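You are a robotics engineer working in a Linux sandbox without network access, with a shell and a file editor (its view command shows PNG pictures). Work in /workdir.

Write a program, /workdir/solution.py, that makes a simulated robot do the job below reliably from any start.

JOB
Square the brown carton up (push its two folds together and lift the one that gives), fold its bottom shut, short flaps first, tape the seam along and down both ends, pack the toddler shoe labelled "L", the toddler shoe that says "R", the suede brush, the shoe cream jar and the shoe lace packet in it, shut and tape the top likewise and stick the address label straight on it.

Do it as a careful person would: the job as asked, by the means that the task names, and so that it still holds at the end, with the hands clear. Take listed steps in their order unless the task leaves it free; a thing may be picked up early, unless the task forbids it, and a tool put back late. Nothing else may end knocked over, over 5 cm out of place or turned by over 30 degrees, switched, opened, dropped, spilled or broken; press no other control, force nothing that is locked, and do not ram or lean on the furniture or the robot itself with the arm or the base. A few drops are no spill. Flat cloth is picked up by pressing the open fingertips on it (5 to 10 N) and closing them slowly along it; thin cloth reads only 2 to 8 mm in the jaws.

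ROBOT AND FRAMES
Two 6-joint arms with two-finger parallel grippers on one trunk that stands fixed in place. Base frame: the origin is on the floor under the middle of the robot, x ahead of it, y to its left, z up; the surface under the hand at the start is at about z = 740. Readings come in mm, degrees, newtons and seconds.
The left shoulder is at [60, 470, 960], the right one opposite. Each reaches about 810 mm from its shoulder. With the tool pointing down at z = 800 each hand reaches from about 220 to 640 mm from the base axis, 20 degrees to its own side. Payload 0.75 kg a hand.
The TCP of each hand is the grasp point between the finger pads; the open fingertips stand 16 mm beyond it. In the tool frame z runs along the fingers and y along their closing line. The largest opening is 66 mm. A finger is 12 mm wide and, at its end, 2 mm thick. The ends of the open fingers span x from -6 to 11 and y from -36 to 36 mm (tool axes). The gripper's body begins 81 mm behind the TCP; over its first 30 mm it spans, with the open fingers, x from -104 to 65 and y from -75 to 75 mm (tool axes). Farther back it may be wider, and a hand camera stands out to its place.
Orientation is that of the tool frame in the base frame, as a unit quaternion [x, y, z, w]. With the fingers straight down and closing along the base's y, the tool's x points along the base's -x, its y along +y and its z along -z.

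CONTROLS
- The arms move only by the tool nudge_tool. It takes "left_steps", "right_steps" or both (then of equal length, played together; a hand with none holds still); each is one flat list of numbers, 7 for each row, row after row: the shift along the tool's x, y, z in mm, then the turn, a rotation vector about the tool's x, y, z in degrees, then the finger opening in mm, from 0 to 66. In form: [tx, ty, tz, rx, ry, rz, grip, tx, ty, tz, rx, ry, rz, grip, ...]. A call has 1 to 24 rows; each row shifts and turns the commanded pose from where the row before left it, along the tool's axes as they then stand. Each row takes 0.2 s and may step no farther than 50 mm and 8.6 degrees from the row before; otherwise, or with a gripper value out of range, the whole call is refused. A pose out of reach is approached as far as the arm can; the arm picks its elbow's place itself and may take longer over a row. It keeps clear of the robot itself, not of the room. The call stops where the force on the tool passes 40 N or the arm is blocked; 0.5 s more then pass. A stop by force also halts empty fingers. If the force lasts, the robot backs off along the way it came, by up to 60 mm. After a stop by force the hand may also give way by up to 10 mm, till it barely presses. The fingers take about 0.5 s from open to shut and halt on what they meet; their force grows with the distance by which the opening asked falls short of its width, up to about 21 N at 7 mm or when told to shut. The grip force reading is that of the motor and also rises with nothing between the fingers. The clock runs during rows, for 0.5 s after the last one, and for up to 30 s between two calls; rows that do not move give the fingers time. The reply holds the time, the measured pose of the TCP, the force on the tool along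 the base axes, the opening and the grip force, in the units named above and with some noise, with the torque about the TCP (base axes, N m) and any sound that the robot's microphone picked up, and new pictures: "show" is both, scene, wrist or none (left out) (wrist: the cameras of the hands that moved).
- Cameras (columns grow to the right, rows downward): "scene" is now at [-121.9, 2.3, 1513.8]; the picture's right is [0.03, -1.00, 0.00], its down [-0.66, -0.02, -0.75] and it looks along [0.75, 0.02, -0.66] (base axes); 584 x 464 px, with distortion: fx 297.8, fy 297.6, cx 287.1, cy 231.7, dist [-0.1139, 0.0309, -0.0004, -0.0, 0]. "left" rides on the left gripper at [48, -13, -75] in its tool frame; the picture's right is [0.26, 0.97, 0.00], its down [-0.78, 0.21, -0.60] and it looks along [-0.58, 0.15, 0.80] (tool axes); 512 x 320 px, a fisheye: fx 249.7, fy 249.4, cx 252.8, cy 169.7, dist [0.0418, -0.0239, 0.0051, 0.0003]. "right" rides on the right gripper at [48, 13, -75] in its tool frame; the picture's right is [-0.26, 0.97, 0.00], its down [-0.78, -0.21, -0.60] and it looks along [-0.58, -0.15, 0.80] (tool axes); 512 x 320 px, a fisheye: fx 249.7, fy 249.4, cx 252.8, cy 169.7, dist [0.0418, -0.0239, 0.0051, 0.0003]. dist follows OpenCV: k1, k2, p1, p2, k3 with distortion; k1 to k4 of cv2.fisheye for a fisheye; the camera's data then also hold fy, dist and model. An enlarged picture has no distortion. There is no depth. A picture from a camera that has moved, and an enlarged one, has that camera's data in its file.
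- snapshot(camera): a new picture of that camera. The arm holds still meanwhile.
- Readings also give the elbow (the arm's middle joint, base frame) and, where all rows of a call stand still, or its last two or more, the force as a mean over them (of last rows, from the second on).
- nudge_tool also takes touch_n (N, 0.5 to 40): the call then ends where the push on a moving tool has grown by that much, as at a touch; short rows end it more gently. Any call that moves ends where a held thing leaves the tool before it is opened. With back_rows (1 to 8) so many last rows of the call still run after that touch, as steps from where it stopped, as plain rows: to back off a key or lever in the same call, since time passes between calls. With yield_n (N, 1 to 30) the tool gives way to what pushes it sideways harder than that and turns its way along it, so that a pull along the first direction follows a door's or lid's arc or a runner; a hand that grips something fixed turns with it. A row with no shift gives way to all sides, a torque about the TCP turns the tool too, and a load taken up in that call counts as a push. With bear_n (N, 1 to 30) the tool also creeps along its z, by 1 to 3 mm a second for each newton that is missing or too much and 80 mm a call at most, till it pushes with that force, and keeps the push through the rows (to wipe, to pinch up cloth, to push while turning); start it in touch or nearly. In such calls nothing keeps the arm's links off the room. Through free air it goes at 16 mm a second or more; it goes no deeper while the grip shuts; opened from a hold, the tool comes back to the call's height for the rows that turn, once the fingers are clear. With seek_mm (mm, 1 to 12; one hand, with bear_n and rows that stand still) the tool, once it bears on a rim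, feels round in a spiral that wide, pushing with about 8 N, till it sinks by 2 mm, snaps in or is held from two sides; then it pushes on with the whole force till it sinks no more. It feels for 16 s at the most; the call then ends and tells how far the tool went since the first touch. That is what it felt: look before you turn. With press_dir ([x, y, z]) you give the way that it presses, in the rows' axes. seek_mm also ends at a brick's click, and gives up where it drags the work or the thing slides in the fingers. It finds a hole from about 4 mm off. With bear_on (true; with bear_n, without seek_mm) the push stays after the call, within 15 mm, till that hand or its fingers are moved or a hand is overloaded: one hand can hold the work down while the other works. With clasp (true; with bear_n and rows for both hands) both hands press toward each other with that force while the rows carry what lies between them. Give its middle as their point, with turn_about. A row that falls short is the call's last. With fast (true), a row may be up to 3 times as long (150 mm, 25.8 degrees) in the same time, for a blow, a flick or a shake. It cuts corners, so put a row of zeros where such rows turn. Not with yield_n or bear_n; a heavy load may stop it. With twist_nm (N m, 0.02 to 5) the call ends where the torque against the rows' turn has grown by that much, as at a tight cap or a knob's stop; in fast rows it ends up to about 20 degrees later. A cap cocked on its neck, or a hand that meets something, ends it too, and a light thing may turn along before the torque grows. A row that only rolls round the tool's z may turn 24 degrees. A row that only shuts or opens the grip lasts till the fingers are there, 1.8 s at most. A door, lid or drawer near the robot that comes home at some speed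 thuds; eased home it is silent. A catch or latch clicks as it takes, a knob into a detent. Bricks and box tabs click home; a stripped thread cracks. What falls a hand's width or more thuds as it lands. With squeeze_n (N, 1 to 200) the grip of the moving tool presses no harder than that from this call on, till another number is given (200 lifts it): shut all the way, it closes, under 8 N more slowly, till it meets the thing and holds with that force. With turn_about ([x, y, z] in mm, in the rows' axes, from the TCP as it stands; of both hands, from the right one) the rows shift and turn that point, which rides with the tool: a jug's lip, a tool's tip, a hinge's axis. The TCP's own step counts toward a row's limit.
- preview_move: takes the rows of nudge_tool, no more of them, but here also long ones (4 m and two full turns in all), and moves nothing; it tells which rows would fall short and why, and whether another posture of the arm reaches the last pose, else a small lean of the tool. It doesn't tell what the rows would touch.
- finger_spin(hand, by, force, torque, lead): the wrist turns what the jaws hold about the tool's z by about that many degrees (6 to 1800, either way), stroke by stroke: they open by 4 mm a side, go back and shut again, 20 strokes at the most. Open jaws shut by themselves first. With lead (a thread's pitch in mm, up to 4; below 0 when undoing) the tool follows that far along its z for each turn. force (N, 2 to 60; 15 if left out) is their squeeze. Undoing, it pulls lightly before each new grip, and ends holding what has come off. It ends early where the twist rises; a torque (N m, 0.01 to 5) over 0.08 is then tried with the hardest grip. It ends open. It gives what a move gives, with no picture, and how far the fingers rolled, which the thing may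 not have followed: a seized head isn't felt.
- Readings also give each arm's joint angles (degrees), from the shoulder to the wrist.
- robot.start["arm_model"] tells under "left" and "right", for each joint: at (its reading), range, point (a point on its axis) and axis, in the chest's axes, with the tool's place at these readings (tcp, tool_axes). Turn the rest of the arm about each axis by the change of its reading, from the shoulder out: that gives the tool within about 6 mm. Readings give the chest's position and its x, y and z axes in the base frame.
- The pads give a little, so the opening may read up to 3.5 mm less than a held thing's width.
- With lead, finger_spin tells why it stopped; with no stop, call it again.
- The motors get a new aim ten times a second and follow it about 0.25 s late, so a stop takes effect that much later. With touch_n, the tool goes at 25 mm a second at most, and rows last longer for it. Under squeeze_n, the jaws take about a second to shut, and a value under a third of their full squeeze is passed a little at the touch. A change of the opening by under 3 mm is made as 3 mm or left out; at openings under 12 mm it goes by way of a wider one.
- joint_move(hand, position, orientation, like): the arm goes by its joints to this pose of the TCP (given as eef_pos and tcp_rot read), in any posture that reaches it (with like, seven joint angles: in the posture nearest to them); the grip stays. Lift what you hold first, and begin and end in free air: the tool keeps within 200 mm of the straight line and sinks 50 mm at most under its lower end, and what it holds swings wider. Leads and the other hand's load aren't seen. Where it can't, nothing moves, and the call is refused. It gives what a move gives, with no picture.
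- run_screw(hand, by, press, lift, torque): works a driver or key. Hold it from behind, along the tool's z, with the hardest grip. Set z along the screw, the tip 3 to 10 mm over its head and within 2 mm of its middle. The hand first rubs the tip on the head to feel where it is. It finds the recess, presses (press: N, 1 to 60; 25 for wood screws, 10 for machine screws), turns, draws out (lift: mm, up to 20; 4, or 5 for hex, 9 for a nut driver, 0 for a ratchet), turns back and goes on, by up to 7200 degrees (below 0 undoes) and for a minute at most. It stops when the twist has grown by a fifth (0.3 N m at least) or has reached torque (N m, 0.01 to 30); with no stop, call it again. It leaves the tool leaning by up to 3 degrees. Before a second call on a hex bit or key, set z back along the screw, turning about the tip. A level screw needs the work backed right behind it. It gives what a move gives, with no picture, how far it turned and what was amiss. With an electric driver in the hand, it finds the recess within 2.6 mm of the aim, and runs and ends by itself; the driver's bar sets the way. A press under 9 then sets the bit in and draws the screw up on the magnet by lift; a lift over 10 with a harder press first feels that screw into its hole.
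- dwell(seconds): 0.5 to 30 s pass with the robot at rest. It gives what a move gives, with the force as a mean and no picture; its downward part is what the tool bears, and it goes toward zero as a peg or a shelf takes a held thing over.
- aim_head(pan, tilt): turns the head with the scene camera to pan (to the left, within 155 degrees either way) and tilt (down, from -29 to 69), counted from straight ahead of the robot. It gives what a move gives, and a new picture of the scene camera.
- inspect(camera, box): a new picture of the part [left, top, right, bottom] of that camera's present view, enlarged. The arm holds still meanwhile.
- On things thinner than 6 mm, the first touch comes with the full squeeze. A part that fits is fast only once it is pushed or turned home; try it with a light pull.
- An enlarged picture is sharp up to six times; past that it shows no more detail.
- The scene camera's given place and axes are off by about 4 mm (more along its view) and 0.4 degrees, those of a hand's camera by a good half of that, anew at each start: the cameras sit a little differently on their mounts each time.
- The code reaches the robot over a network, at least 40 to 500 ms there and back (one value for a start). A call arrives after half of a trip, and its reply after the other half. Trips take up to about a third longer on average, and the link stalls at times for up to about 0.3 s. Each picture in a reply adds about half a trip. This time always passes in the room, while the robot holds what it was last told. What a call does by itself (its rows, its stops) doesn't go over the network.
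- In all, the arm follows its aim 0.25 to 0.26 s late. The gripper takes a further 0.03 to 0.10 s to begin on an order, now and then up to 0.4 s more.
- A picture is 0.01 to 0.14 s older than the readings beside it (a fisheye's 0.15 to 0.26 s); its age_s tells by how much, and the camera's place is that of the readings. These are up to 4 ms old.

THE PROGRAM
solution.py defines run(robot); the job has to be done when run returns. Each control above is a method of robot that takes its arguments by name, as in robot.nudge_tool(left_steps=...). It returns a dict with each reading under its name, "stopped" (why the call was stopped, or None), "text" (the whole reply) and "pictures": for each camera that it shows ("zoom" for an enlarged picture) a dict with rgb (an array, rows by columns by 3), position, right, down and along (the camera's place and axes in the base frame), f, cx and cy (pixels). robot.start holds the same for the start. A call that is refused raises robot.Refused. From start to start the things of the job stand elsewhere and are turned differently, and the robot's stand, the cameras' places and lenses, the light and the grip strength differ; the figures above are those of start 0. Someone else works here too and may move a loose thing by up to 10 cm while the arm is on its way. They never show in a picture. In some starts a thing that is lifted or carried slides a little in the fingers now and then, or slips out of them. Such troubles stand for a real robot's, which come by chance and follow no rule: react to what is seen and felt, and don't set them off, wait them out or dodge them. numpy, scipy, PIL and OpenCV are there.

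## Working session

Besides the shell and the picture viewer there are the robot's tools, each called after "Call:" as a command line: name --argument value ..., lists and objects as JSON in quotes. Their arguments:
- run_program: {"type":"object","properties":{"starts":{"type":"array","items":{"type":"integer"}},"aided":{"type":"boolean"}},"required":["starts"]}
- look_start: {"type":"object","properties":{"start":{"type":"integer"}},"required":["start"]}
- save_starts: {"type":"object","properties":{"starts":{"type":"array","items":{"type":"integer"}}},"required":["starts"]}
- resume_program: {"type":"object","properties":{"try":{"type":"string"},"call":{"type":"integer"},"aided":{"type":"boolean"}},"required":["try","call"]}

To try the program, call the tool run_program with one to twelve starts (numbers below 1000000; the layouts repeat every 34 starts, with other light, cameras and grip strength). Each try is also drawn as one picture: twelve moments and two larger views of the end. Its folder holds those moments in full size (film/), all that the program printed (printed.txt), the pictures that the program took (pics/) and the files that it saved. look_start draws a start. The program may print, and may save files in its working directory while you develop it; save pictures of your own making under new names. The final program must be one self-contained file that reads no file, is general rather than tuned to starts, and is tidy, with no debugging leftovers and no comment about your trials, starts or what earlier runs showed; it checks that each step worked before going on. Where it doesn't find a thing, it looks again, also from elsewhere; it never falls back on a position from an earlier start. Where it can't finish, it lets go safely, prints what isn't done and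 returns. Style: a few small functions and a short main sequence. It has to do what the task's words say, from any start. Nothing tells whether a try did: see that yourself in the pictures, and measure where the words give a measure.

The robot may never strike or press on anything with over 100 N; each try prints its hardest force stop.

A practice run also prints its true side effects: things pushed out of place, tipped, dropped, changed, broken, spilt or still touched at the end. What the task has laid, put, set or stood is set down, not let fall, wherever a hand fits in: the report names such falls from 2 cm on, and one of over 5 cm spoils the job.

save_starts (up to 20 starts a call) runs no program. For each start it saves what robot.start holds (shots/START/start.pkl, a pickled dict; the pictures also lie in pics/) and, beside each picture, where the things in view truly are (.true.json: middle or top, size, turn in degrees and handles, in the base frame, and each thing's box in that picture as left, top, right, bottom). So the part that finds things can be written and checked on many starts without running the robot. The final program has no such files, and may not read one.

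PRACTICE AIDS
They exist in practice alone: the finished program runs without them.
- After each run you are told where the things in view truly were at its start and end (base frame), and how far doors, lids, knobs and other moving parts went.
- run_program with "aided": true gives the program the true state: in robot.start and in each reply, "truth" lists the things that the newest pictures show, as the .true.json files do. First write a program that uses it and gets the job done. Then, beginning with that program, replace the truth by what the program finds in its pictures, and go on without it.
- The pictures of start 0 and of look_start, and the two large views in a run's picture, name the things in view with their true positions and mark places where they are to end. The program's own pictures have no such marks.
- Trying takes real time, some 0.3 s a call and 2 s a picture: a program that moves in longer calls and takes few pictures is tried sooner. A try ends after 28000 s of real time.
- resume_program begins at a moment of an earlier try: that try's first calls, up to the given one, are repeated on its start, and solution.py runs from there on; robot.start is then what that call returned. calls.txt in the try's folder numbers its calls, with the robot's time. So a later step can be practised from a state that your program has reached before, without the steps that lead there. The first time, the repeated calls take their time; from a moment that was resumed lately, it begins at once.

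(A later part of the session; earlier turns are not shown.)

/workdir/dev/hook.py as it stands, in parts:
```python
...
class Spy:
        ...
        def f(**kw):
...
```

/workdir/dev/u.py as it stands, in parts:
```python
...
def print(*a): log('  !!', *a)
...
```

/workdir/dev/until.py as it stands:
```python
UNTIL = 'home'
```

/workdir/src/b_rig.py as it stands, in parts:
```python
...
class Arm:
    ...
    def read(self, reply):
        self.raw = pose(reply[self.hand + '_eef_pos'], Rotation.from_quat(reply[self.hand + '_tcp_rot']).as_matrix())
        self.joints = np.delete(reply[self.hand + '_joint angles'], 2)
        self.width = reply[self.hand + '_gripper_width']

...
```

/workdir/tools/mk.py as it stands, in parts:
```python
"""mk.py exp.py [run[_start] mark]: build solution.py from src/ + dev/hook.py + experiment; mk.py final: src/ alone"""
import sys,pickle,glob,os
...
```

Call:
run_program --starts '[6,17,12,0]' --aided true

```text
start 6: the program crashed; ended at 5 s after 3 calls; force stops 0; side effects: none; picture: runs/078_start6/film.png
truly, at the start (base frame, mm): brown carton middle [395.0, 34.0, 742.0], turned -105.0 degrees; toddler shoe middle [336.0, 232.0, 762.0], turned -6.0 degrees; brown carton inside top [352.0, 46.0, 828.0], turned -105.0 degrees; toddler shoe middle [511.0, 263.0, 762.0], turned 8.0 degrees; suede brush middle [564.0, 72.0, 754.0], turned 70.0 degrees; shoe cream jar middle [409.0, 382.0, 759.0], turned -106.0 degrees; shoe lace packet middle [690.0, 264.0, 751.0], turned 150.0 degrees; address label middle [557.0, -560.0, 815.0], turned -104.0 degrees; brown carton back bottom flap middle [261.0, -106.0, 752.0], turned to 0.0 degrees (shut 90.0, open 0.0); brown carton left bottom flap middle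 [317.0, 91.0, 749.0], turned to 0.0 degrees (shut 90.0, open 0.0); brown carton left wall middle [404.0, 68.0, 749.0], turned to 2.0 degrees (shut 90.0, open 0.0); brown carton back wall middle [352.0, -130.0, 752.0], turned to 178.0 degrees (shut 90.0, open 0.0); brown carton front bottom flap middle [304.0, 58.0, 742.0], turned to 0.0 degrees (shut 90.0, open 0.0); brown carton left top flap middle [491.0, 45.0, 749.0], turned to 0.0 degrees (shut 90.0, open 0.0); brown carton back top flap middle [442.0, -154.0, 752.0], turned to 0.0 degrees (shut 90.0, open 0.0); brown carton front top flap middle [486.0, 11.0, 742.0], turned to 0.0 degrees (shut 90.0, open 0.0)
truly, at the end (base frame, mm): brown carton middle [395.0, 34.0, 742.0], turned -105.0 degrees; toddler shoe middle [336.0, 232.0, 762.0], turned -6.0 degrees; brown carton inside top [352.0, 46.0, 828.0], turned -105.0 degrees; toddler shoe middle [511.0, 263.0, 762.0], turned 8.0 degrees; suede brush middle [564.0, 72.0, 754.0], turned 70.0 degrees; shoe cream jar middle [409.0, 382.0, 759.0], turned -106.0 degrees; shoe lace packet middle [690.0, 264.0, 751.0], turned 150.0 degrees; address label middle [557.0, -560.0, 815.0], turned -104.0 degrees; red tape gun middle [443.0, -360.0, 769.0], turned 16.0 degrees; fan grille middle [398.0, 708.0, 752.0], turned -90.0 degrees; timer knob middle [483.0, 658.0, 750.0], turned -140.0 degrees; label feeder middle [582.0, -567.0, 777.0], turned -104.0 degrees; shoe nozzle middle [534.0, 731.0, 789.0], turned -82.0 degrees
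truly, parts that move: brown carton back bottom flap turns from 90 (shut) to 0 (open) degrees: 0 at the start, 0 to 0 on the way, 0 at the end; brown carton left bottom flap turns from 90 (shut) to 0 (open) degrees: 0 at the start, 0 to 0 on the way, 0 at the end; brown carton left wall turns from 90 (shut) to 0 (open) degrees: 2 at the start, 2 to 2 on the way, 2 at the end; brown carton back wall turns from 90 (shut) to 0 (open) degrees: 178 at the start, 178 to 178 on the way, 178 at the end; brown carton front bottom flap turns from 90 (shut) to 0 (open) degrees: 0 at the start, 0 to 0 on the way, 0 at the end; brown carton left top flap turns from 90 (shut) to 0 (open) degrees: 0 at the start, 0 to 0 on the way, 0 at the end; brown carton back top flap turns from 90 (shut) to 0 (open) degrees: 0 at the start, 0 to 0 on the way, 0 at the end; brown carton front top flap turns from 90 (shut) to 0 (open) degrees: 0 at the start, 0 to 0 on the way, 0 at the end
Traceback (most recent call last):
  File "solution.py", line 1986, in run
    dev_main(G)
    ~~~~~~~~^^^
  File "solution.py", line 2044, in dev_main
    if not attempt(g, *JOB[n]): log('GAVE UP', MARKS[n]); break
           ~~~~~~~^^^^^^^^^^^^
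  File "solution.py", line 1871, in attempt
    step(rig)
    ~~~~^^^^^
  File "solution.py", line 1697, in survey
    note_carton(rig, Flat(spot(420, 105, 0)).find(rig.overview, 225))
                     ~~~~~~~~~~~~~~~~~~~~~~~~~~~~^^^^^^^^^^^^^^^^^^^
  File "solution.py", line 2019, in dev_g
    log('  !f' if odd else '   f', caller(0)[-2:], 'a %.2f' % self.agreement, fp(self.place), 'moved %d' % gap(was, self.place), 'err', err, *((self.upper.astype(int), 'sh %.1f' % self.shear) if type(self) is Carton else ()))
    ~~~^^^^^^^^^^^^^^^^^^^^^^^^^^^^^^^^^^^^^^^^^^^^^^^^^^^^^^^^^^^^^^^^^^^^^^^^^^^^^^^^^^^^^^^^^^^^^^^^^^^^^^^^^^^^^^^^^^^^^^^^^^^^^^^^^^^^^^^^^^^^^^^^^^^^^^^^^^^^^^^^^^^^^^^^^^^^^^^^^^^^^^^^^^^^^^^^^^^^^^^^^^^^^^^^^^^^^^^^^^
  File "solution.py", line 1910, in log
    print(*a, file=f)
    ~~~~~^^^^^^^^^^^^
TypeError: print() got an unexpected keyword argument 'file'

During handling of the above exception, another exception occurred:

Traceback (most recent call last):
  File "solution.py", line 1988, in run
    log('FAIL', repr(e), [(f.name, f.lineno) for f in traceback.extract_tb(e.__traceback__)][1:])
    ~~~^^^^^^^^^^^^^^^^^^^^^^^^^^^^^^^^^^^^^^^^^^^^^^^^^^^^^^^^^^^^^^^^^^^^^^^^^^^^^^^^^^^^^^^^^^
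  File "solution.py", line 1910, in log
    print(*a, file=f)
    ~~~~~^^^^^^^^^^^^
TypeError: print() got an unexpected keyword argument 'file'

During handling of the above exception, another exception occurred:

Traceback (most recent call last):
  File "solution.py", line 1990, in run
    try: mark('end')
         ~~~~^^^^^^^
  File "solution.py", line 1964, in mark
    log('==', name, 'call', G.robot.calls, 't', G.robot.last['time_s'], 'real %d cpu %d' % (time.time() - T0, time.process_time()))
    ~~~^^^^^^^^^^^^^^^^^^^^^^^^^^^^^^^^^^^^^^^^^^^^^^^^^^^^^^^^^^^^^^^^^^^^^^^^^^^^^^^^^^^^^^^^^^^^^^^^^^^^^^^^^^^^^^^^^^^^^^^^^^^^
  File "solution.py", line 1910, in log
    print(*a, file=f)
    ~~~~~^^^^^^^^^^^^
TypeError: print() got an unexpected keyword argument 'file'

start 17: the program crashed; ended at 5 s after 3 calls; force stops 0; side effects: none; picture: runs/078_start17/film.png
truly, at the start (base frame, mm): brown carton middle [487.0, 167.0, 742.0], turned -83.0 degrees; toddler shoe middle [471.0, 487.0, 762.0], turned -13.0 degrees; brown carton inside top [442.0, 162.0, 828.0], turned -83.0 degrees; toddler shoe middle [789.0, 499.0, 762.0], turned -165.0 degrees; suede brush middle [712.0, 225.0, 754.0], turned -114.0 degrees; shoe cream jar middle [647.0, 489.0, 759.0], turned 27.0 degrees; shoe lace packet middle [510.0, 348.0, 751.0], turned -4.0 degrees; address label middle [565.0, -377.0, 815.0], turned -82.0 degrees; brown carton back bottom flap middle [415.0, -13.0, 752.0], turned to 0.0 degrees (shut 90.0, open 0.0); brown carton back wall middle [508.0, -1.0, 752.0], turned to 178.0 degrees (shut 90.0, open 0.0); brown carton front bottom flap middle [393.0, 155.0, 742.0], turned to 0.0 degrees (shut 90.0, open 0.0); brown carton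 left bottom flap middle [393.0, 191.0, 749.0], turned to 0.0 degrees (shut 90.0, open 0.0); brown carton back top flap middle [601.0, 11.0, 752.0], turned to 0.0 degrees (shut 90.0, open 0.0); brown carton left wall middle [482.0, 202.0, 749.0], turned to 2.0 degrees (shut 90.0, open 0.0); red tape gun middle [587.0, -212.0, 769.0], turned -2.0 degrees; brown carton left top flap middle [571.0, 213.0, 749.0], turned to 0.0 degrees (shut 90.0, open 0.0)
truly, at the end (base frame, mm): brown carton middle [487.0, 167.0, 742.0], turned -83.0 degrees; toddler shoe middle [471.0, 487.0, 762.0], turned -13.0 degrees; brown carton inside top [442.0, 162.0, 828.0], turned -83.0 degrees; toddler shoe middle [789.0, 499.0, 762.0], turned -165.0 degrees; suede brush middle [712.0, 225.0, 754.0], turned -114.0 degrees; shoe cream jar middle [647.0, 489.0, 759.0], turned 27.0 degrees; shoe lace packet middle [510.0, 348.0, 751.0], turned -4.0 degrees; address label middle [565.0, -377.0, 815.0], turned -82.0 degrees; label feeder middle [591.0, -373.0, 777.0], turned -82.0 degrees
truly, parts that move: brown carton back bottom flap turns from 90 (shut) to 0 (open) degrees: 0 at the start, 0 to 0 on the way, 0 at the end; brown carton back wall turns from 90 (shut) to 0 (open) degrees: 178 at the start, 178 to 178 on the way, 178 at the end; brown carton front bottom flap turns from 90 (shut) to 0 (open) degrees: 0 at the start, 0 to 0 on the way, 0 at the end; brown carton left bottom flap turns from 90 (shut) to 0 (open) degrees: 0 at the start, 0 to 0 on the way, 0 at the end; brown carton back top flap turns from 90 (shut) to 0 (open) degrees: 0 at the start, 0 to 0 on the way, 0 at the end; brown carton left wall turns from 90 (shut) to 0 (open) degrees: 2 at the start, 2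 to 2 on the way, 2 at the end; brown carton left top flap turns from 90 (shut) to 0 (open) degrees: 0 at the start, 0 to 0 on the way, 0 at the end; brown carton front top flap turns from 90 (shut) to 0 (open) degrees: 0 at the start, 0 to 0 on the way, 0 at the end
Traceback (most recent call last):
  File "solution.py", line 1986, in run
    dev_main(G)
    ~~~~~~~~^^^
  File "solution.py", line 2044, in dev_main
    if not attempt(g, *JOB[n]): log('GAVE UP', MARKS[n]); break
           ~~~~~~~^^^^^^^^^^^^
  File "solution.py", line 1871, in attempt
    step(rig)
    ~~~~^^^^^
  File "solution.py", line 1697, in survey
    note_carton(rig, Flat(spot(420, 105, 0)).find(rig.overview, 225))
                     ~~~~~~~~~~~~~~~~~~~~~~~~~~~~^^^^^^^^^^^^^^^^^^^
  File "solution.py", line 2019, in dev_g
    log('  !f' if odd else '   f', caller(0)[-2:], 'a %.2f' % self.agreement, fp(self.place), 'moved %d' % gap(was, self.place), 'err', err, *((self.upper.astype(int), 'sh %.1f' % self.shear) if type(self) is Carton else ()))
    ~~~^^^^^^^^^^^^^^^^^^^^^^^^^^^^^^^^^^^^^^^^^^^^^^^^^^^^^^^^^^^^^^^^^^^^^^^^^^^^^^^^^^^^^^^^^^^^^^^^^^^^^^^^^^^^^^^^^^^^^^^^^^^^^^^^^^^^^^^^^^^^^^^^^^^^^^^^^^^^^^^^^^^^^^^^^^^^^^^^^^^^^^^^^^^^^^^^^^^^^^^^^^^^^^^^^^^^^^^^^^
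  File "solution.py", line 1910, in log
    print(*a, file=f)
    ~~~~~^^^^^^^^^^^^
TypeError: print() got an unexpected keyword argument 'file'

During handling of the above exception, another exception occurred:

Traceback (most recent call last):
  File "solution.py", line 1988, in run
    log('FAIL', repr(e), [(f.name, f.lineno) for f in traceback.extract_tb(e.__traceback__)][1:])
    ~~~^^^^^^^^^^^^^^^^^^^^^^^^^^^^^^^^^^^^^^^^^^^^^^^^^^^^^^^^^^^^^^^^^^^^^^^^^^^^^^^^^^^^^^^^^^
  File "solution.py", line 1910, in log
    print(*a, file=f)
    ~~~~~^^^^^^^^^^^^
TypeError: print() got an unexpected keyword argument 'file'

During handling of the above exception, another exception occurred:

Traceback (most recent call last):
  File "solution.py", line 1990, in run
    try: mark('end')
         ~~~~^^^^^^^
  File "solution.py", line 1964, in mark
    log('==', name, 'call', G.robot.calls, 't', G.robot.last['time_s'], 'real %d cpu %d' % (time.time() - T0, time.process_time()))
    ~~~^^^^^^^^^^^^^^^^^^^^^^^^^^^^^^^^^^^^^^^^^^^^^^^^^^^^^^^^^^^^^^^^^^^^^^^^^^^^^^^^^^^^^^^^^^^^^^^^^^^^^^^^^^^^^^^^^^^^^^^^^^^^
  File "solution.py", line 1910, in log
    print(*a, file=f)
    ~~~~~^^^^^^^^^^^^
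TypeError: print() got an unexpected keyword argument 'file'

start 12: the program crashed; ended at 5 s after 3 calls; force stops 0; side effects: none; picture: runs/078_start12/film.png
truly, at the start (base frame, mm): brown carton middle [441.0, 100.0, 742.0], turned -90.0 degrees; toddler shoe middle [371.0, 385.0, 762.0], turned 0.0 degrees; brown carton inside top [396.0, 100.0, 828.0], turned -90.0 degrees; toddler shoe middle [669.0, 396.0, 762.0], turned -71.0 degrees; suede brush middle [504.0, 267.0, 754.0], turned -34.0 degrees; shoe cream jar middle [558.0, 453.0, 759.0], turned -73.0 degrees; shoe lace packet middle [606.0, 263.0, 751.0], turned -88.0 degrees; address label middle [511.0, -450.0, 815.0], turned -90.0 degrees; brown carton back bottom flap middle [347.0, -70.0, 752.0], turned to 0.0 degrees (shut 90.0, open 0.0); brown carton back wall middle [441.0, -70.0, 752.0], turned to 178.0 degrees (shut 90.0, open 0.0); brown carton front bottom flap middle [347.0, 100.0, 742.0], turned to 0.0 degrees (shut 90.0, open 0.0); brown carton back top flap middle [535.0, -70.0, 752.0], turned to 0.0 degrees (shut 90.0, open 0.0); brown carton left bottom flap middle [351.0, 135.0, 749.0], turned to 0.0 degrees (shut 90.0, open 0.0); brown carton left wall middle [441.0, 135.0, 749.0], turned to 2.0 degrees (shut 90.0, open 0.0); red tape gun middle [455.0, -298.0, 769.0], turned 5.0 degrees; brown carton front top flap middle [535.0, 100.0, 742.0], turned to 0.0 degrees (shut 90.0, open 0.0)
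truly, at the end (base frame, mm): brown carton middle [441.0, 100.0, 742.0], turned -90.0 degrees; toddler shoe middle [371.0, 385.0, 762.0], turned 0.0 degrees; brown carton inside top [396.0, 100.0, 828.0], turned -90.0 degrees; toddler shoe middle [669.0, 396.0, 762.0], turned -71.0 degrees; suede brush middle [504.0, 267.0, 754.0], turned -34.0 degrees; shoe cream jar middle [558.0, 453.0, 759.0], turned -73.0 degrees; shoe lace packet middle [606.0, 263.0, 751.0], turned -88.0 degrees; address label middle [511.0, -450.0, 815.0], turned -90.0 degrees; label feeder middle [537.0, -450.0, 777.0], turned -90.0 degrees; red tape gun middle [455.0, -298.0, 769.0], turned 5.0 degrees
truly, parts that move: brown carton back bottom flap turns from 90 (shut) to 0 (open) degrees: 0 at the start, 0 to 0 on the way, 0 at the end; brown carton back wall turns from 90 (shut) to 0 (open) degrees: 178 at the start, 178 to 178 on the way, 178 at the end; brown carton front bottom flap turns from 90 (shut) to 0 (open) degrees: 0 at the start, 0 to 0 on the way, 0 at the end; brown carton back top flap turns from 90 (shut) to 0 (open) degrees: 0 at the start, 0 to 0 on the way, 0 at the end; brown carton left bottom flap turns from 90 (shut) to 0 (open) degrees: 0 at the start, 0 to 0 on the way, 0 at the end; brown carton left wall turns from 90 (shut) to 0 (open) degrees: 2 at the start, 2 to 2 on the way, 2 at the end; brown carton front top flap turns from 90 (shut) to 0 (open) degrees: 0 at the start, 0 to 0 on the way, 0 at the end
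Traceback (most recent call last):
  File "solution.py", line 1986, in run
    dev_main(G)
    ~~~~~~~~^^^
  File "solution.py", line 2044, in dev_main
    if not attempt(g, *JOB[n]): log('GAVE UP', MARKS[n]); break
           ~~~~~~~^^^^^^^^^^^^
  File "solution.py", line 1871, in attempt
    step(rig)
    ~~~~^^^^^
  File "solution.py", line 1697, in survey
    note_carton(rig, Flat(spot(420, 105, 0)).find(rig.overview, 225))
                     ~~~~~~~~~~~~~~~~~~~~~~~~~~~~^^^^^^^^^^^^^^^^^^^
  File "solution.py", line 2019, in dev_g
    log('  !f' if odd else '   f', caller(0)[-2:], 'a %.2f' % self.agreement, fp(self.place), 'moved %d' % gap(was, self.place), 'err', err, *((self.upper.astype(int), 'sh %.1f' % self.shear) if type(self) is Carton else ()))
    ~~~^^^^^^^^^^^^^^^^^^^^^^^^^^^^^^^^^^^^^^^^^^^^^^^^^^^^^^^^^^^^^^^^^^^^^^^^^^^^^^^^^^^^^^^^^^^^^^^^^^^^^^^^^^^^^^^^^^^^^^^^^^^^^^^^^^^^^^^^^^^^^^^^^^^^^^^^^^^^^^^^^^^^^^^^^^^^^^^^^^^^^^^^^^^^^^^^^^^^^^^^^^^^^^^^^^^^^^^^^^
  File "solution.py", line 1910, in log
    print(*a, file=f)
    ~~~~~^^^^^^^^^^^^
TypeError: print() got an unexpected keyword argument 'file'

During handling of the above exception, another exception occurred:

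Traceback (most recent call last):
  File "solution.py", line 1988, in run
    log('FAIL', repr(e), [(f.name, f.lineno) for f in traceback.extract_tb(e.__traceback__)][1:])
    ~~~^^^^^^^^^^^^^^^^^^^^^^^^^^^^^^^^^^^^^^^^^^^^^^^^^^^^^^^^^^^^^^^^^^^^^^^^^^^^^^^^^^^^^^^^^^
  File "solution.py", line 1910, in log
    print(*a, file=f)
    ~~~~~^^^^^^^^^^^^
TypeError: print() got an unexpected keyword argument 'file'

During handling of the above exception, another exception occurred:

Traceback (most recent call last):
  File "solution.py", line 1990, in run
    try: mark('end')
         ~~~~^^^^^^^
  File "solution.py", line 1964, in mark
    log('==', name, 'call', G.robot.calls, 't', G.robot.last['time_s'], 'real %d cpu %d' % (time.time() - T0, time.process_time()))
    ~~~^^^^^^^^^^^^^^^^^^^^^^^^^^^^^^^^^^^^^^^^^^^^^^^^^^^^^^^^^^^^^^^^^^^^^^^^^^^^^^^^^^^^^^^^^^^^^^^^^^^^^^^^^^^^^^^^^^^^^^^^^^^^
  File "solution.py", line 1910, in log
    print(*a, file=f)
    ~~~~~^^^^^^^^^^^^
TypeError: print() got an unexpected keyword argument 'file'

start 0: the program crashed; ended at 6 s after 3 calls; force stops 0; side effects: none; picture: runs/078_start0/film.png
truly, at the start (base frame, mm): toddler shoe middle [495.0, 393.0, 762.0], turned 10.0 degrees; brown carton inside top [416.0, 100.0, 828.0], turned -98.0 degrees; toddler shoe middle [397.0, 305.0, 762.0], turned -2.0 degrees; suede brush middle [623.0, 498.0, 754.0], turned 156.0 degrees; shoe cream jar middle [760.0, 372.0, 759.0], turned 80.0 degrees; shoe lace packet middle [566.0, 298.0, 751.0], turned -78.0 degrees; brown carton back bottom flap middle [344.0, -62.0, 752.0], turned to 0.0 degrees (shut 90.0, open 0.0); brown carton front bottom flap middle [367.0, 106.0, 742.0], turned to 0.0 degrees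 (shut 90.0, open 0.0); brown carton left bottom flap middle [375.0, 141.0, 749.0], turned to 0.0 degrees (shut 90.0, open 0.0); brown carton back wall middle [437.0, -74.0, 752.0], turned to 178.0 degrees (shut 90.0, open 0.0); brown carton left wall middle [464.0, 129.0, 749.0], turned to 2.0 degrees (shut 90.0, open 0.0); brown carton back top flap middle [530.0, -87.0, 752.0], turned to 0.0 degrees (shut 90.0, open 0.0); brown carton left top flap middle [554.0, 117.0, 749.0], turned to 0.0 degrees (shut 90.0, open 0.0); brown carton front top flap middle [553.0, 82.0, 742.0], turned to 0.0 degrees (shut 90.0, open 0.0)
truly, at the end (base frame, mm): toddler shoe middle [495.0, 393.0, 762.0], turned 10.0 degrees; brown carton inside top [416.0, 100.0, 828.0], turned -98.0 degrees; toddler shoe middle [397.0, 305.0, 762.0], turned -2.0 degrees; suede brush middle [623.0, 498.0, 754.0], turned 156.0 degrees; shoe cream jar middle [760.0, 372.0, 759.0], turned 80.0 degrees; shoe lace packet middle [566.0, 298.0, 751.0], turned -78.0 degrees; address label middle [538.0, -491.0, 815.0], turned -86.0 degrees; label feeder middle [564.0, -489.0, 777.0], turned -86.0 degrees; red tape gun middle [503.0, -301.0, 769.0], turned 17.0 degrees
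truly, parts that move: brown carton back bottom flap turns from 90 (shut) to 0 (open) degrees: 0 at the start, 0 to 0 on the way, 0 at the end; brown carton front bottom flap turns from 90 (shut) to 0 (open) degrees: 0 at the start, 0 to 0 on the way, 0 at the end; brown carton left bottom flap turns from 90 (shut) to 0 (open) degrees: 0 at the start, 0 to 0 on the way, 0 at the end; brown carton back wall turns from 90 (shut) to 0 (open) degrees: 178 at the start, 178 to 178 on the way, 178 at the end; brown carton left wall turns from 90 (shut) to 0 (open) degrees: 2 at the start, 2 to 2 on the way, 2 at the end; brown carton back top flap turns from 90 (shut) to 0 (open) degrees: 0 at the start, 0 to 0 on the way, 0 at the end; brown carton left top flap turns from 90 (shut) to 0 (open) degrees: 0 at the start, 0 to 0 on the way, 0 at the end; brown carton front top flap turns from 90 (shut) to 0 (open) degrees: 0 at the start, 0 to 0 on the way, 0 at the end
Traceback (most recent call last):
  File "solution.py", line 1986, in run
    dev_main(G)
    ~~~~~~~~^^^
  File "solution.py", line 2044, in dev_main
    if not attempt(g, *JOB[n]): log('GAVE UP', MARKS[n]); break
           ~~~~~~~^^^^^^^^^^^^
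  File "solution.py", line 1871, in attempt
    step(rig)
    ~~~~^^^^^
  File "solution.py", line 1697, in survey
    note_carton(rig, Flat(spot(420, 105, 0)).find(rig.overview, 225))
                     ~~~~~~~~~~~~~~~~~~~~~~~~~~~~^^^^^^^^^^^^^^^^^^^
  File "solution.py", line 2019, in dev_g
    log('  !f' if odd else '   f', caller(0)[-2:], 'a %.2f' % self.agreement, fp(self.place), 'moved %d' % gap(was, self.place), 'err', err, *((self.upper.astype(int), 'sh %.1f' % self.shear) if type(self) is Carton else ()))
    ~~~^^^^^^^^^^^^^^^^^^^^^^^^^^^^^^^^^^^^^^^^^^^^^^^^^^^^^^^^^^^^^^^^^^^^^^^^^^^^^^^^^^^^^^^^^^^^^^^^^^^^^^^^^^^^^^^^^^^^^^^^^^^^^^^^^^^^^^^^^^^^^^^^^^^^^^^^^^^^^^^^^^^^^^^^^^^^^^^^^^^^^^^^^^^^^^^^^^^^^^^^^^^^^^^^^^^^^^^^^^
  File "solution.py", line 1910, in log
    print(*a, file=f)
    ~~~~~^^^^^^^^^^^^
TypeError: print() got an unexpected keyword argument 'file'

During handling of the above exception, another exception occurred:

Traceback (most recent call last):
  File "solution.py", line 1988, in run
    log('FAIL', repr(e), [(f.name, f.lineno) for f in traceback.extract_tb(e.__traceback__)][1:])
    ~~~^^^^^^^^^^^^^^^^^^^^^^^^^^^^^^^^^^^^^^^^^^^^^^^^^^^^^^^^^^^^^^^^^^^^^^^^^^^^^^^^^^^^^^^^^^
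  File "solution.py", line 1910, in log
    print(*a, file=f)
    ~~~~~^^^^^^^^^^^^
TypeError: print() got an unexpected keyword argument 'file'

During handling of the above exception, another exception occurred:

Traceback (most recent call last):
  File "solution.py", line 1990, in run
    try: mark('end')
         ~~~~^^^^^^^
  File "solution.py", line 1964, in mark
    log('==', name, 'call', G.robot.calls, 't', G.robot.last['time_s'], 'real %d cpu %d' % (time.time() - T0, time.process_time()))
    ~~~^^^^^^^^^^^^^^^^^^^^^^^^^^^^^^^^^^^^^^^^^^^^^^^^^^^^^^^^^^^^^^^^^^^^^^^^^^^^^^^^^^^^^^^^^^^^^^^^^^^^^^^^^^^^^^^^^^^^^^^^^^^^
  File "solution.py", line 1910, in log
    print(*a, file=f)
    ~~~~~^^^^^^^^^^^^
TypeError: print() got an unexpected keyword argument 'file'
```

```bash
cd /workdir && python3 - <<'E'
s=open('dev/hook.py').read()
s=s.replace("        print(*a, file=f)","        f.write(' '.join(map(str, a)) + '\\n')")
open('dev/hook.py','w').write(s)
E
python3 tools/mk.py u.py,until.py && cat src/g_fold.py src/h_tape.py
```

```text
# ---------------------------------------------------------------- squaring the carton and standing it up

def both(poses):
    return {hand: poses(side) for hand, side in SIDE.items()}


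def on_flat(flat, side, h):
    tip = at(flat, (0, 180 * side - 85, 11 + h))
    return point(tip, bearing(tip - shoulder(side)), 80)


def slide_flat(rig, flat, goal):
    """Draws the flat carton over the table under two fingertips."""
    way = densely([flat, goal], 2 + int(gap(flat, goal) / 30))
    for hand, side in SIDE.items():
        rig.go(hand, [on_flat(flat, side, 70)] + [on_flat(f, side, 0) for f in way], grip=0)
    unmoved(rig)
    rig.move(**both(lambda s: on_flat(flat, s, 15)))
    rig.settle(*SIDE)
    rig.move(speed=45, rest=1, **{hand: [arm.pushing(on_flat(f, arm.side, 0), -5 * UP) for f in way] for hand, arm in rig.arms.items()})
    rig.move(**both(lambda s: on_flat(goal, s, 90)))


def at_left_fold(flat, a, out=0):
    """The left fingertips against the fold, and then up the wall and leaning back as it is raised by a."""
    share = np.interp(a, (44, 84), (0, 1))
    return flat @ point((-10, 121 + out - 30 * share * cos(a) + 2 * share, 30 * share), -90, 66 - 18 * share, -90)


def at_right_fold(flat, a, out=0):
    """The open right hand with its lower fingertip on the fold, the wall raised by a."""
    tip = (-10, -118 - 170 * cos(a) - 5.5 * sin(a) - out, max(168 * sin(a) - 4, 9.5))
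    return flat @ point(tip, 90 - 40 * sin(a), 74 - 19 * sin(a), 90 - 40 * sin(a)) @ move_by(y=30)


def on_tube(flat, h=0):
    return flat @ point((0, 20, 177 + h), -60, 64)


def lift_fold(rig, flat, force):
    """Pushes the two folds together and lifts the right one; the right hand ends astride the corner, pressing the tube down.

    The left fingertips stand on the table, for the carton only gives if they meet its lower layer."""
    left, right, inward, flat = rig.left, rig.right, flat[:3, 1], flat @ move_by(y=4)
    angles = [0, 0, 4, 8, 12, 16] + list(range(24, 89, 8)) + [90]
    rig.go('left', [raised(at_left_fold(flat, 0), 80)] + [at_left_fold(flat, a) for a in angles], grip=0)
    rig.go('right', [raised(at_right_fold(flat, 0, 13), 80)] + [at_right_fold(flat, a) for a in angles], grip=60)
    unmoved(rig)
    rig.move(left=raised(at_left_fold(flat, 0), 15), right=raised(at_right_fold(flat, 0, 13), 15))
    rig.settle(*SIDE)
    rig.move(left=raised(at_left_fold(flat, 0), -3), right=at_right_fold(flat, 0, 13), speed=35, rest=1)
    table = left.tcp[2, 3] - left.aim[2, 3] - 3.5
    rig.settle('right')
    squeeze = inward * np.interp(angles, (10, 24, 48), (force, 7, 1.5))[:, None] * (np.arange(len(angles)) > 0)[:, None]
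    stop = [left.pushing(raised(at_left_fold(flat, a), table), -f) for a, f in zip(angles, squeeze)]
    arc = [right.pushing(at_right_fold(flat, a), f) for a, f in zip(angles, squeeze)]
    apart = lambda: size(at(left.tcp, (0, 0, 16)) - at(right.tcp, (0, -30, 16)))
    rig.move(left=stop[:2], right=arc[:2], speed=25)
    flat_span = apart()
    rig.move(left=stop[2:8], right=arc[2:8], speed=35)
    if apart() > flat_span - 4.5:
        rig.move(left=stop[7::-1], right=arc[7::-1] + [at_right_fold(flat, 0, 13)], speed=50)
        raise Trouble('the folds do not give')
    rig.move(left=stop[8:], right=arc[8:], speed=70)
    astride = raised(at_right_fold(flat, 90), -8)
    rig.move(right=[astride, right.pushing(astride, -12 * UP, (0, 30, 16))], speed=30, rest=1)
    rig.move(left=[at_left_fold(flat, 90, 20), raised(at_left_fold(flat, 90, 70), 120)])


def take_over(rig, flat):
    """The left hand presses the tube down and frees the right one."""
    rig.go('left', [on_tube(flat, 70), on_tube(flat)], grip=0)
    rig.move(left=on_tube(flat, 14))
    rig.settle('left')
    rig.move(left=rig.left.pushing(on_tube(flat), -16 * UP), speed=30, rest=1)
    rig.move(right=[raised(at_right_fold(flat, 90, 12), 10), raised(at_right_fold(flat, 90, 110), 40)], speed=80)


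def lying_short(flat, side):
    """The way of a fingertip that folds a short bottom flap of the lying tube."""
    def finger(a):
        tip = on_flap(90 * side, a, np.interp(a, (30, 105), (66, 60)), side * np.interp(a, (15, 85), (-10, 25)), 6)
        return flat @ point(at(LYING, tip), -side * np.interp(a, (0, 105), (80, 56)), np.interp(a, (15, 85), (28, 17)), -30 * side)
    return [shifted(finger(-15), flat[:3, 1] * 40 * side + UP * 50)] + [finger(a) for a in range(-15, 106, 10)]


def fold_lying(rig, flat, hand):
    way = lying_short(flat, SIDE[hand])
    rig.go(hand, way, grip=0)
    rig.move(**{hand: way[1]})
    rig.settle(hand)
    rig.move(speed=55, rest=8, **{hand: way[2:]})
    rig.move(**{hand: [way[8], way[4], way[2], shifted(way[2], flat[:3, 1] * 60 * SIDE[hand] + UP * 140)]})


PINCH = point((86.75, -20, 95), -90, 65)


def raising(flat, goal):
    """The carton's poses from lying to standing on its top flaps, a little over the goal."""
    way = []
    for s in np.linspace(0, 1, 13):
        tipped = blend(flat, goal, s ** 1.5) @ turn(LEFT, -90 * max(0, 1 - 1.2 * s))
        lowest = at(tipped, shell((-88.5, -123, -ON_FLAPS), (88.5, 123, 0), 999))[:, 2].min()
        way.append(raised(tipped, TABLE + min(200 * s, 20) - lowest))
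    return way


def before_flap(flat):
    pinch = flat @ LYING @ PINCH
    return [raised(back(pinch, 72), 70), raised(back(pinch, 72), 5), raised(back(pinch, 58), 5)]


def stand_up(rig, flat, goal):
    """Pinches the upper long flap and stands the tube on its top flaps, bottom up."""
    way = [t @ PINCH for t in raising(flat, goal)]
    rig.park('right')
    rig.go('left', before_flap(flat) + way, grip=40)
    unmoved(rig)
    rig.move(left=before_flap(flat))
    rig.settle('left')
    rig.move(left=way[0])
    rig.settle('left')
    expect(1 < rig.jaws('left', 0) < 8, 'the long flap is not in the fingers')
    rig.move(left=way[1:], speed=100)
    rig.settle('left')
    rig.move(left=raised(goal, -4) @ PINCH, speed=40, rest=2)
    rig.jaws('left', 30)
    rig.move(left=[back(rig.left.aim, 80), shifted(back(rig.left.aim, 80), vec(0, 150, 30))])


# ---------------------------------------------------------------- shutting the flaps that point up

def on_short(work, side, a):
    """The right fingertip on the far short flap, the left one on the near flap."""
    tip = on_flap(NEAR if side > 0 else FAR, a, np.interp(a, (60, 120), (66, 58)), -40 * side)
    lean = (-60, np.interp(a, (35, 110), (45, 58)), -90) if side > 0 else (-10, np.interp(a, (35, 110), (56, 68)))
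    return work @ point(tip, *lean)


def sink_shorts(rig, work, start):
    """Folds both short flaps at once, so that the carton stays put, and well past level, so that they spring back less."""
    angles = np.linspace(start - 18, 124, 14)
    for hand, side in SIDE.items():
        rig.go(hand, [raised(back(on_short(work, side, angles[0]), 30), 20)] + [on_short(work, side, a) for a in angles], grip=0)
    unmoved(rig)
    rig.move(**both(lambda s: on_short(work, s, angles[0])))
    rig.settle(*SIDE)
    rig.move(speed=50, rest=15, **both(lambda s: [on_short(work, s, a) for a in angles]))
    rig.move(speed=90, **both(lambda s: [back(on_short(work, s, 100), 25), back(on_short(work, s, 60), 60)]))
    rig.move(**both(lambda s: shifted(rig.arms['left' if s > 0 else 'right'].aim, 110 * s * work[:3, 0] + 20 * UP)))


def wedge(work, s, h, lean=0):
    return work @ move_by(-15, s, 47 + h) @ turn(AHEAD, -lean) @ point((0, 0, 0), 180, 75)


def on_long_edge(work, side, a, press=14):
    """A finger's flank on the edge of a long flap."""
    tip = on_flap(90 - 90 * side, a, 86.4, 82 if side < 0 else 45, 2) + UP * (8 - press)
    lean = (25, np.interp(a, (15, 55, 95), (10, 24, 40))) if side < 0 else (190, np.interp(a, (15, 90), (10, 22)), 180)
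    return back(work @ point(tip, *lean), -20)


def fold_right_long(rig, work):
    """The left hand's open fingers hold both short flaps down till the right long flap is over them."""
    edge = lambda a, press=14: on_long_edge(work, -1, a, press)
    way = [wedge(work, 90, 150, 30), wedge(work, 10, 60, 14), wedge(work, 0, 15)]
    rig.go('right', [raised(back(edge(0), 90), 50), edge(0, -15)] + [edge(a) for a in range(0, 96, 10)], grip=0)
    rig.go('left', way + [wedge(work, 0, -35)], grip=66)
    unmoved(rig)
    rig.move(left=way)
    rig.settle('left')
    rig.move(left=wedge(work, 0, -34), speed=35)
    rig.move(right=edge(0, -15))
    rig.settle('right')
    rig.move(right=[edge(a) for a in (0, 5, 10, 15, 22, 30, 38, 45)], speed=35)
    rig.jaws('left', 20)
    rig.move(left=way[::-1] + [shifted(way[0], work[:3, 0] * 200)])
    rig.move(right=[edge(a) for a in range(55, 96, 10)], speed=45, rest=5)
    rig.move(right=[edge(70, -10), edge(50, -30), edge(50, -55)])


def fold_left_long(rig, work):
    """Folds the left long flap down beside the right one; the left hand stays on both."""
    hold = lambda a, h=0: work @ point(on_flap(180, a, 58, 45) + UP * h, 25, 45)
    edge = lambda a, press=14: on_long_edge(work, 1, a, press)
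    rig.go('left', [raised(back(edge(0), 90), 50), edge(0, -15)] + [edge(a) for a in range(0, 91, 10)], grip=0)
    rig.go('right', [hold(40, 45), hold(90, -10)], grip=0)
    unmoved(rig)
    rig.move(left=edge(0, -15), right=hold(40, 15))
    rig.settle(*SIDE)
    rig.move(right=[hold(a) for a in range(40, 91, 10)] + [hold(90, -10)], speed=45)
    rig.move(left=[edge(a) for a in (0, 5, 10, 15, 22, 30, 38, 45, 60, 75, 90)], speed=35, rest=1)
    away = back(raised(rig.right.aim, 40), 60)
    rig.move(right=[away, shifted(away, vec(-20, -120, 20))])


def turned(work, goal, a):
    """The line between the two hands, on the way of turning the carton over."""
    middle = blend(work, pose((*goal[:2, 3], work[2, 3]), goal[:3, :3]), np.interp(a, (20, 140), (0, 1)))
    return raised(middle, np.interp(a, (0, 12, 40, 140, 168, 180), (0, 45, 72, 72, 30, -9)) - 28)


def clasp(line, side, a=0, out=0):
    """A hand against a long wall, the left one rolled by a."""
    if side < 0:
        return line @ point((-88.5 - out, 0, 12), 0, 28)
    return line @ turn(AHEAD, a) @ point((88.5 + out, 0, 0), 180, np.interp(a, (0, 90, 180), (17, 0, -13)), 180)


def carry(rig, way):
    """Clasps the carton between the open left hand and the right fingertips, and takes it along the way: (line, roll)."""
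    hands = lambda n, out, h=0: both(lambda s: raised(clasp(way[n][0], s, way[n][1], out), h))
    for hand, side in SIDE.items():
        path = [hands(0, 50, 130)[hand], hands(0, 25)[hand]] + [clasp(line, side, a) for line, a in way]
        rig.go(hand, path, grip=66 * (side > 0))
    unmoved(rig)
    rig.move(**hands(0, 20))
    rig.settle(*SIDE)
    rig.move(speed=25, rest=1, **hands(0, -12))
    rig.move(speed=70, spin=30, **both(lambda s: [clasp(line, s, a, -12) for line, a in way[1:-1]]))
    rig.move(speed=30, rest=1, **hands(-1, -12))
    rig.move(speed=40, **hands(-1, 25, 4))
    rig.move(**hands(-1, 60, 180))


def turning(work, goal):
    """The left hand rolls the carton over, against the right fingertips as a pivot."""
    way = [(turned(work, goal, a), a) for a in (0, 4, 8, 12, *range(20, 165, 10), 168, 174, 180)]
    return way + [(raised(way[-1][0], -20), 180)]


def moving(work, goal):
    way = [raised(t, 16) for t in densely([work, goal], 2 + int(gap(work, goal) / 25))]
    return [(raised(t, -5), 0) for t in [work] + way + [raised(goal, -6)]]


# ---------------------------------------------------------------- the tape gun

GUN_HIGH, ROLLER, GUN_LEAN = 29, vec(142, -51.5, -1), 55
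GUN_POINTS = np.vstack([prism(circle(36, 7.5, 55), -25, 25), prism(circle(*ROLLER[:2], 11), -28, 28), shell((-153, -25, -19), (-27, -5, 17))])
OVER_FAR_END = (-150, 40, -8)
FAR_END = [(-150, -13, -22), (-82, -13, -22), (-82, 9, -22)]
FAR_CORNER = [(-138, -5, -12), (-132, 22, 4), (-100, 18, 11)]
NEAR_END = [(126, 4, 30), (148, 8, 50), (145, -14, 76), (110, -14, 76), (109, -26, 73), (108, -40, 70)]
CUT = [(140, -44, 64), (138, -44, 32), (165, -10, 25), (150, 60, 15), (60, 70, 10)]


def gun_boxes(gun):
    roll = [box(gun @ move_by(36, 7.5) @ turn(UP, a), (-52, -24, -29), (52, 24, 26)) for a in (0, 45, 90, 135)]
    return roll + [box(gun, (-153, -27, -29), (-20, -5, 18)), box(gun, (30, -63, -29), (153, -10, 29))]


def on_gun(lean=GUN_LEAN, roll=180):
    """The hand on the handle, in the gun's frame."""
    return point((-47 + 16 * cos(lean), -15, -1 - 16 * sin(lean)), 0, lean, roll)


def gun_at(work, s, h, tilt):
    """The gun with its roller s along the seam and h over it, its nose tilted from straight down toward the far end."""
    return work @ move_by(0, s, LID + h) @ turn(AHEAD, -tilt) @ turn(UP, 180) @ turn(LEFT, 90) @ pose(-ROLLER)


def on_nose(gun, tip=0, yaw=0, pull=0):
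    """The gun turned by yaw about its nose, drawn back by pull and tipped up on it."""
    nose = vec(148, -52, -GUN_HIGH)
    return gun @ pose(nose) @ turn(UP, yaw) @ move_by(-pull) @ turn(LEFT, tip) @ pose(-nose)


def tipping(gun):
    return [on_nose(gun, a, 0, 230 * (1 - cos(a))) for a in range(0, 57, 4)]


def carrying(gun, work):
    start, end = tipping(gun)[-1], gun_at(work, *OVER_FAR_END)
    return [raised(start, 25), raised(blend(start, end, 0.5), 25), end]


def gun_round(gun, work):
    """All that the gun goes through, from the table to the near end of the seam."""
    keys = FAR_END[:1] + [(0, 0, 12), NEAR_END[3]]
    return tipping(gun) + densely(carrying(gun, work) + [gun_at(work, *key) for key in keys])


def shifting(gun, goal):
    """The hand's way as it draws the gun over the table on its nose."""
    way = [gun] + [on_nose(t, 3) for t in densely([gun, goal], 5)] + [goal]
    return [t @ on_gun(85, 0) for t in way]


def ready_place(rig, gun, work):
    """Where the gun had best lie to be picked up: where it is, unless the wrist cannot follow it from there."""
    def eases(place):
        yield room(-1, [t @ on_gun() for t in gun_round(place, work)]) + 4
        yield distance(at(place @ on_gun(), hand_points(50)), [STAND]) + 8
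        yield 15 if place is gun else room(-1, shifting(gun, place)) + 4
        way = densely([gun, place]) + tipping(place)[::2] + densely(carrying(place, work))
        yield clear_of_things(rig, np.vstack([at(t, GUN_POINTS) for t in way])) + 6
    others = [(7 + abs(yaw) / 8 + abs(pull) / 40, on_nose(gun, 0, yaw, pull)) for yaw, pull in product(range(-32, 17, 8), range(-40, 161, 40))]
    with rig.without('gun'):
        return best_place([(0, gun)] + others, eases)


def look_at_gun(rig):
    gun = raised(look_at(rig, 'right', 'gun'), GUN_HIGH)
    rig.gun_home = gun if rig.gun_home is None else rig.gun_home
    return gun


def grasp_gun(rig, way):
    """Takes the handle in a posture that suits the hand's whole way."""
    rig.go('right', [back(way[0], 90)] + way, grip=50)
    peek(rig, 'right', 'before gun')
    rig.move(right=back(way[0], 52))
    rig.settle('right')
    rig.move(right=way[0], speed=60)
    rig.settle('right')
    expect(17 < rig.jaws('right', 0) < 27, 'the handle of the tape gun is not in the fingers')


def let_gun_go(rig):
    rig.jaws('right', 45)
    rig.move(right=back(rig.right.aim, 100))


def shift_gun(rig, gun, goal):
    way = shifting(gun, goal)
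    grasp_gun(rig, way)
    rig.move(right=way, speed=70, spin=20, rest=1)
    let_gun_go(rig)
    note(rig, 'gun', raised(goal, -GUN_HIGH))
    return look_at_gun(rig)


def lift_gun(rig, gun, work):
    """Tips the gun up on its nose before lifting it, so that it does not pivot in the fingers."""
    peek(rig, 'right', 'gun grasped')
    rig.move(right=[t @ on_gun() for t in tipping(gun)], speed=80, spin=25)
    rig.right.burden = vec(*at(inv(on_gun()), (25, 0, -4)), 4)
    rig.move(right=[t @ on_gun() for t in carrying(gun, work)], speed=100, spin=30)
    rig.settle('right')
    peek(rig, 'right', 'gun lifted')


def put_gun(rig, gun, work, hold):
    above, halfway, end = (t @ hold for t in carrying(gun, work))
    clear = raised(rig.right.aim, max(0, 45 + LID + work[2, 3] - at(rig.right.aim @ inv(hold), ROLLER)[2]))
    rig.move(right=[clear, end, halfway, above], speed=120, spin=35)
    rig.settle('right')
    rig.move(right=tipping(gun)[-1] @ hold, speed=50)
    rig.right.burden = np.zeros(4)
    rig.move(right=[t @ hold for t in tipping(gun)[::-1]], speed=80, spin=25, rest=1)
    let_gun_go(rig)


def roll_tape(rig, work, hold):
    """Rolls the tape up the far end, along the seam and down the near end, and tears it off over the blade."""
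    arm = rig.right

    def roll(keys, speed=40, force=0):
        way = [arm.pushing(gun_at(work, *key) @ hold, -force * UP, at(inv(hold), ROLLER)) for key in keys]
        rig.move(right=way, speed=speed, spin=25, rest=1)

    beside = lambda h: work @ point((55, -10, LID + h), 185, 30, 180)
    roll(FAR_END[:1], 80)
    rig.settle('right')
    roll(FAR_END[1:2])
    roll(FAR_END[2:], 30)
    roll(FAR_CORNER, 60)
    roll([(s, 11, 12) for s in (-98, -70, -45, -15)], force=13)
    rig.move(left=[raised(rig.left.aim, 35), beside(25)])
    rig.move(left=beside(-14), speed=40)
    roll([(s, 11, 12) for s in (15, 45, 75, 112)], force=13)
    roll(NEAR_END[:3], 60)
    roll(NEAR_END[3:4])
    roll(NEAR_END[4:], 30)
    rig.heard = ''
    roll(CUT[:2], 50)
    roll(CUT[2:], 90)
    rig.move(left=[beside(40), shifted(beside(120), 140 * work[:3, 0])])
    peek(rig, 'right', 'gun used')
```

Call:
run_program --starts '[12]' --aided true

```text
start 12: the program ran to its end; ended at 588 s after 297 calls; force stops 1, the hardest at 40 N; side effects: none; picture: runs/079_start12/film.png
truly, at the start (base frame, mm): brown carton middle [441.0, 100.0, 742.0], turned -90.0 degrees; toddler shoe middle [371.0, 385.0, 762.0], turned 0.0 degrees; brown carton inside top [396.0, 100.0, 828.0], turned -90.0 degrees; toddler shoe middle [669.0, 396.0, 762.0], turned -71.0 degrees; suede brush middle [504.0, 267.0, 754.0], turned -34.0 degrees; shoe cream jar middle [558.0, 453.0, 759.0], turned -73.0 degrees; shoe lace packet middle [606.0, 263.0, 751.0], turned -88.0 degrees; address label middle [511.0, -450.0, 815.0], turned -90.0 degrees; brown carton back bottom flap middle [347.0, -70.0, 752.0], turned to 0.0 degrees (shut 90.0, open 0.0); brown carton back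 wall middle [441.0, -70.0, 752.0], turned to 178.0 degrees (shut 90.0, open 0.0); brown carton front bottom flap middle [347.0, 100.0, 742.0], turned to 0.0 degrees (shut 90.0, open 0.0); brown carton back top flap middle [535.0, -70.0, 752.0], turned to 0.0 degrees (shut 90.0, open 0.0); brown carton left bottom flap middle [351.0, 135.0, 749.0], turned to 0.0 degrees (shut 90.0, open 0.0); brown carton left wall middle [441.0, 135.0, 749.0], turned to 2.0 degrees (shut 90.0, open 0.0); red tape gun middle [455.0, -298.0, 769.0], turned 5.0 degrees; brown carton front top flap middle [535.0, 100.0, 742.0], turned to 0.0 degrees (shut 90.0, open 0.0)
truly, at the end (base frame, mm): brown carton middle [340.0, -53.0, 876.0], turned -29.0 degrees; toddler shoe middle [371.0, 385.0, 762.0], turned 0.0 degrees; brown carton inside top [382.0, 23.0, 921.0], turned -29.0 degrees; toddler shoe middle [669.0, 396.0, 762.0], turned -71.0 degrees; suede brush middle [504.0, 268.0, 754.0], turned -33.0 degrees; shoe cream jar middle [558.0, 453.0, 759.0], turned -73.0 degrees; shoe lace packet middle [606.0, 264.0, 751.0], turned -89.0 degrees; address label middle [511.0, -450.0, 815.0], turned -90.0 degrees; label feeder middle [537.0, -450.0, 777.0], turned -90.0 degrees
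truly, parts that move: brown carton back bottom flap turns from 90 (shut) to 0 (open) degrees: 0 at the start, -2.5 to 90.3 on the way, 53.2 at the end; brown carton back wall turns from 90 (shut) to 0 (open) degrees: 178 at the start, 84.8 to 178 on the way, 92.3 at the end; brown carton front bottom flap turns from 90 (shut) to 0 (open) degrees: 0 at the start, -1.6 to 90.3 on the way, 53.3 at the end; brown carton back top flap turns from 90 (shut) to 0 (open) degrees: 0 at the start, -1.1 to 2.6 on the way, 0.2 at the end; brown carton left bottom flap turns from 90 (shut) to 0 (open) degrees: 0 at the start, 0 to 119.4 on the way, 88.9 at the end; brown carton left wall turns from 90 (shut) to 0 (open) degrees: 2 at the start, 2 to 95.2 on the way, 87.7 at the end; brown carton front top flap turns from 90 (shut) to 0 (open) degrees: 0 at the start, -3.1 to 5.1 on the way, 4.5 at the end; brown carton left top flap turns from 90 (shut) to 0 (open) degrees: 0 at the start, 0 to 0.1 on the way, 0 at the end
```

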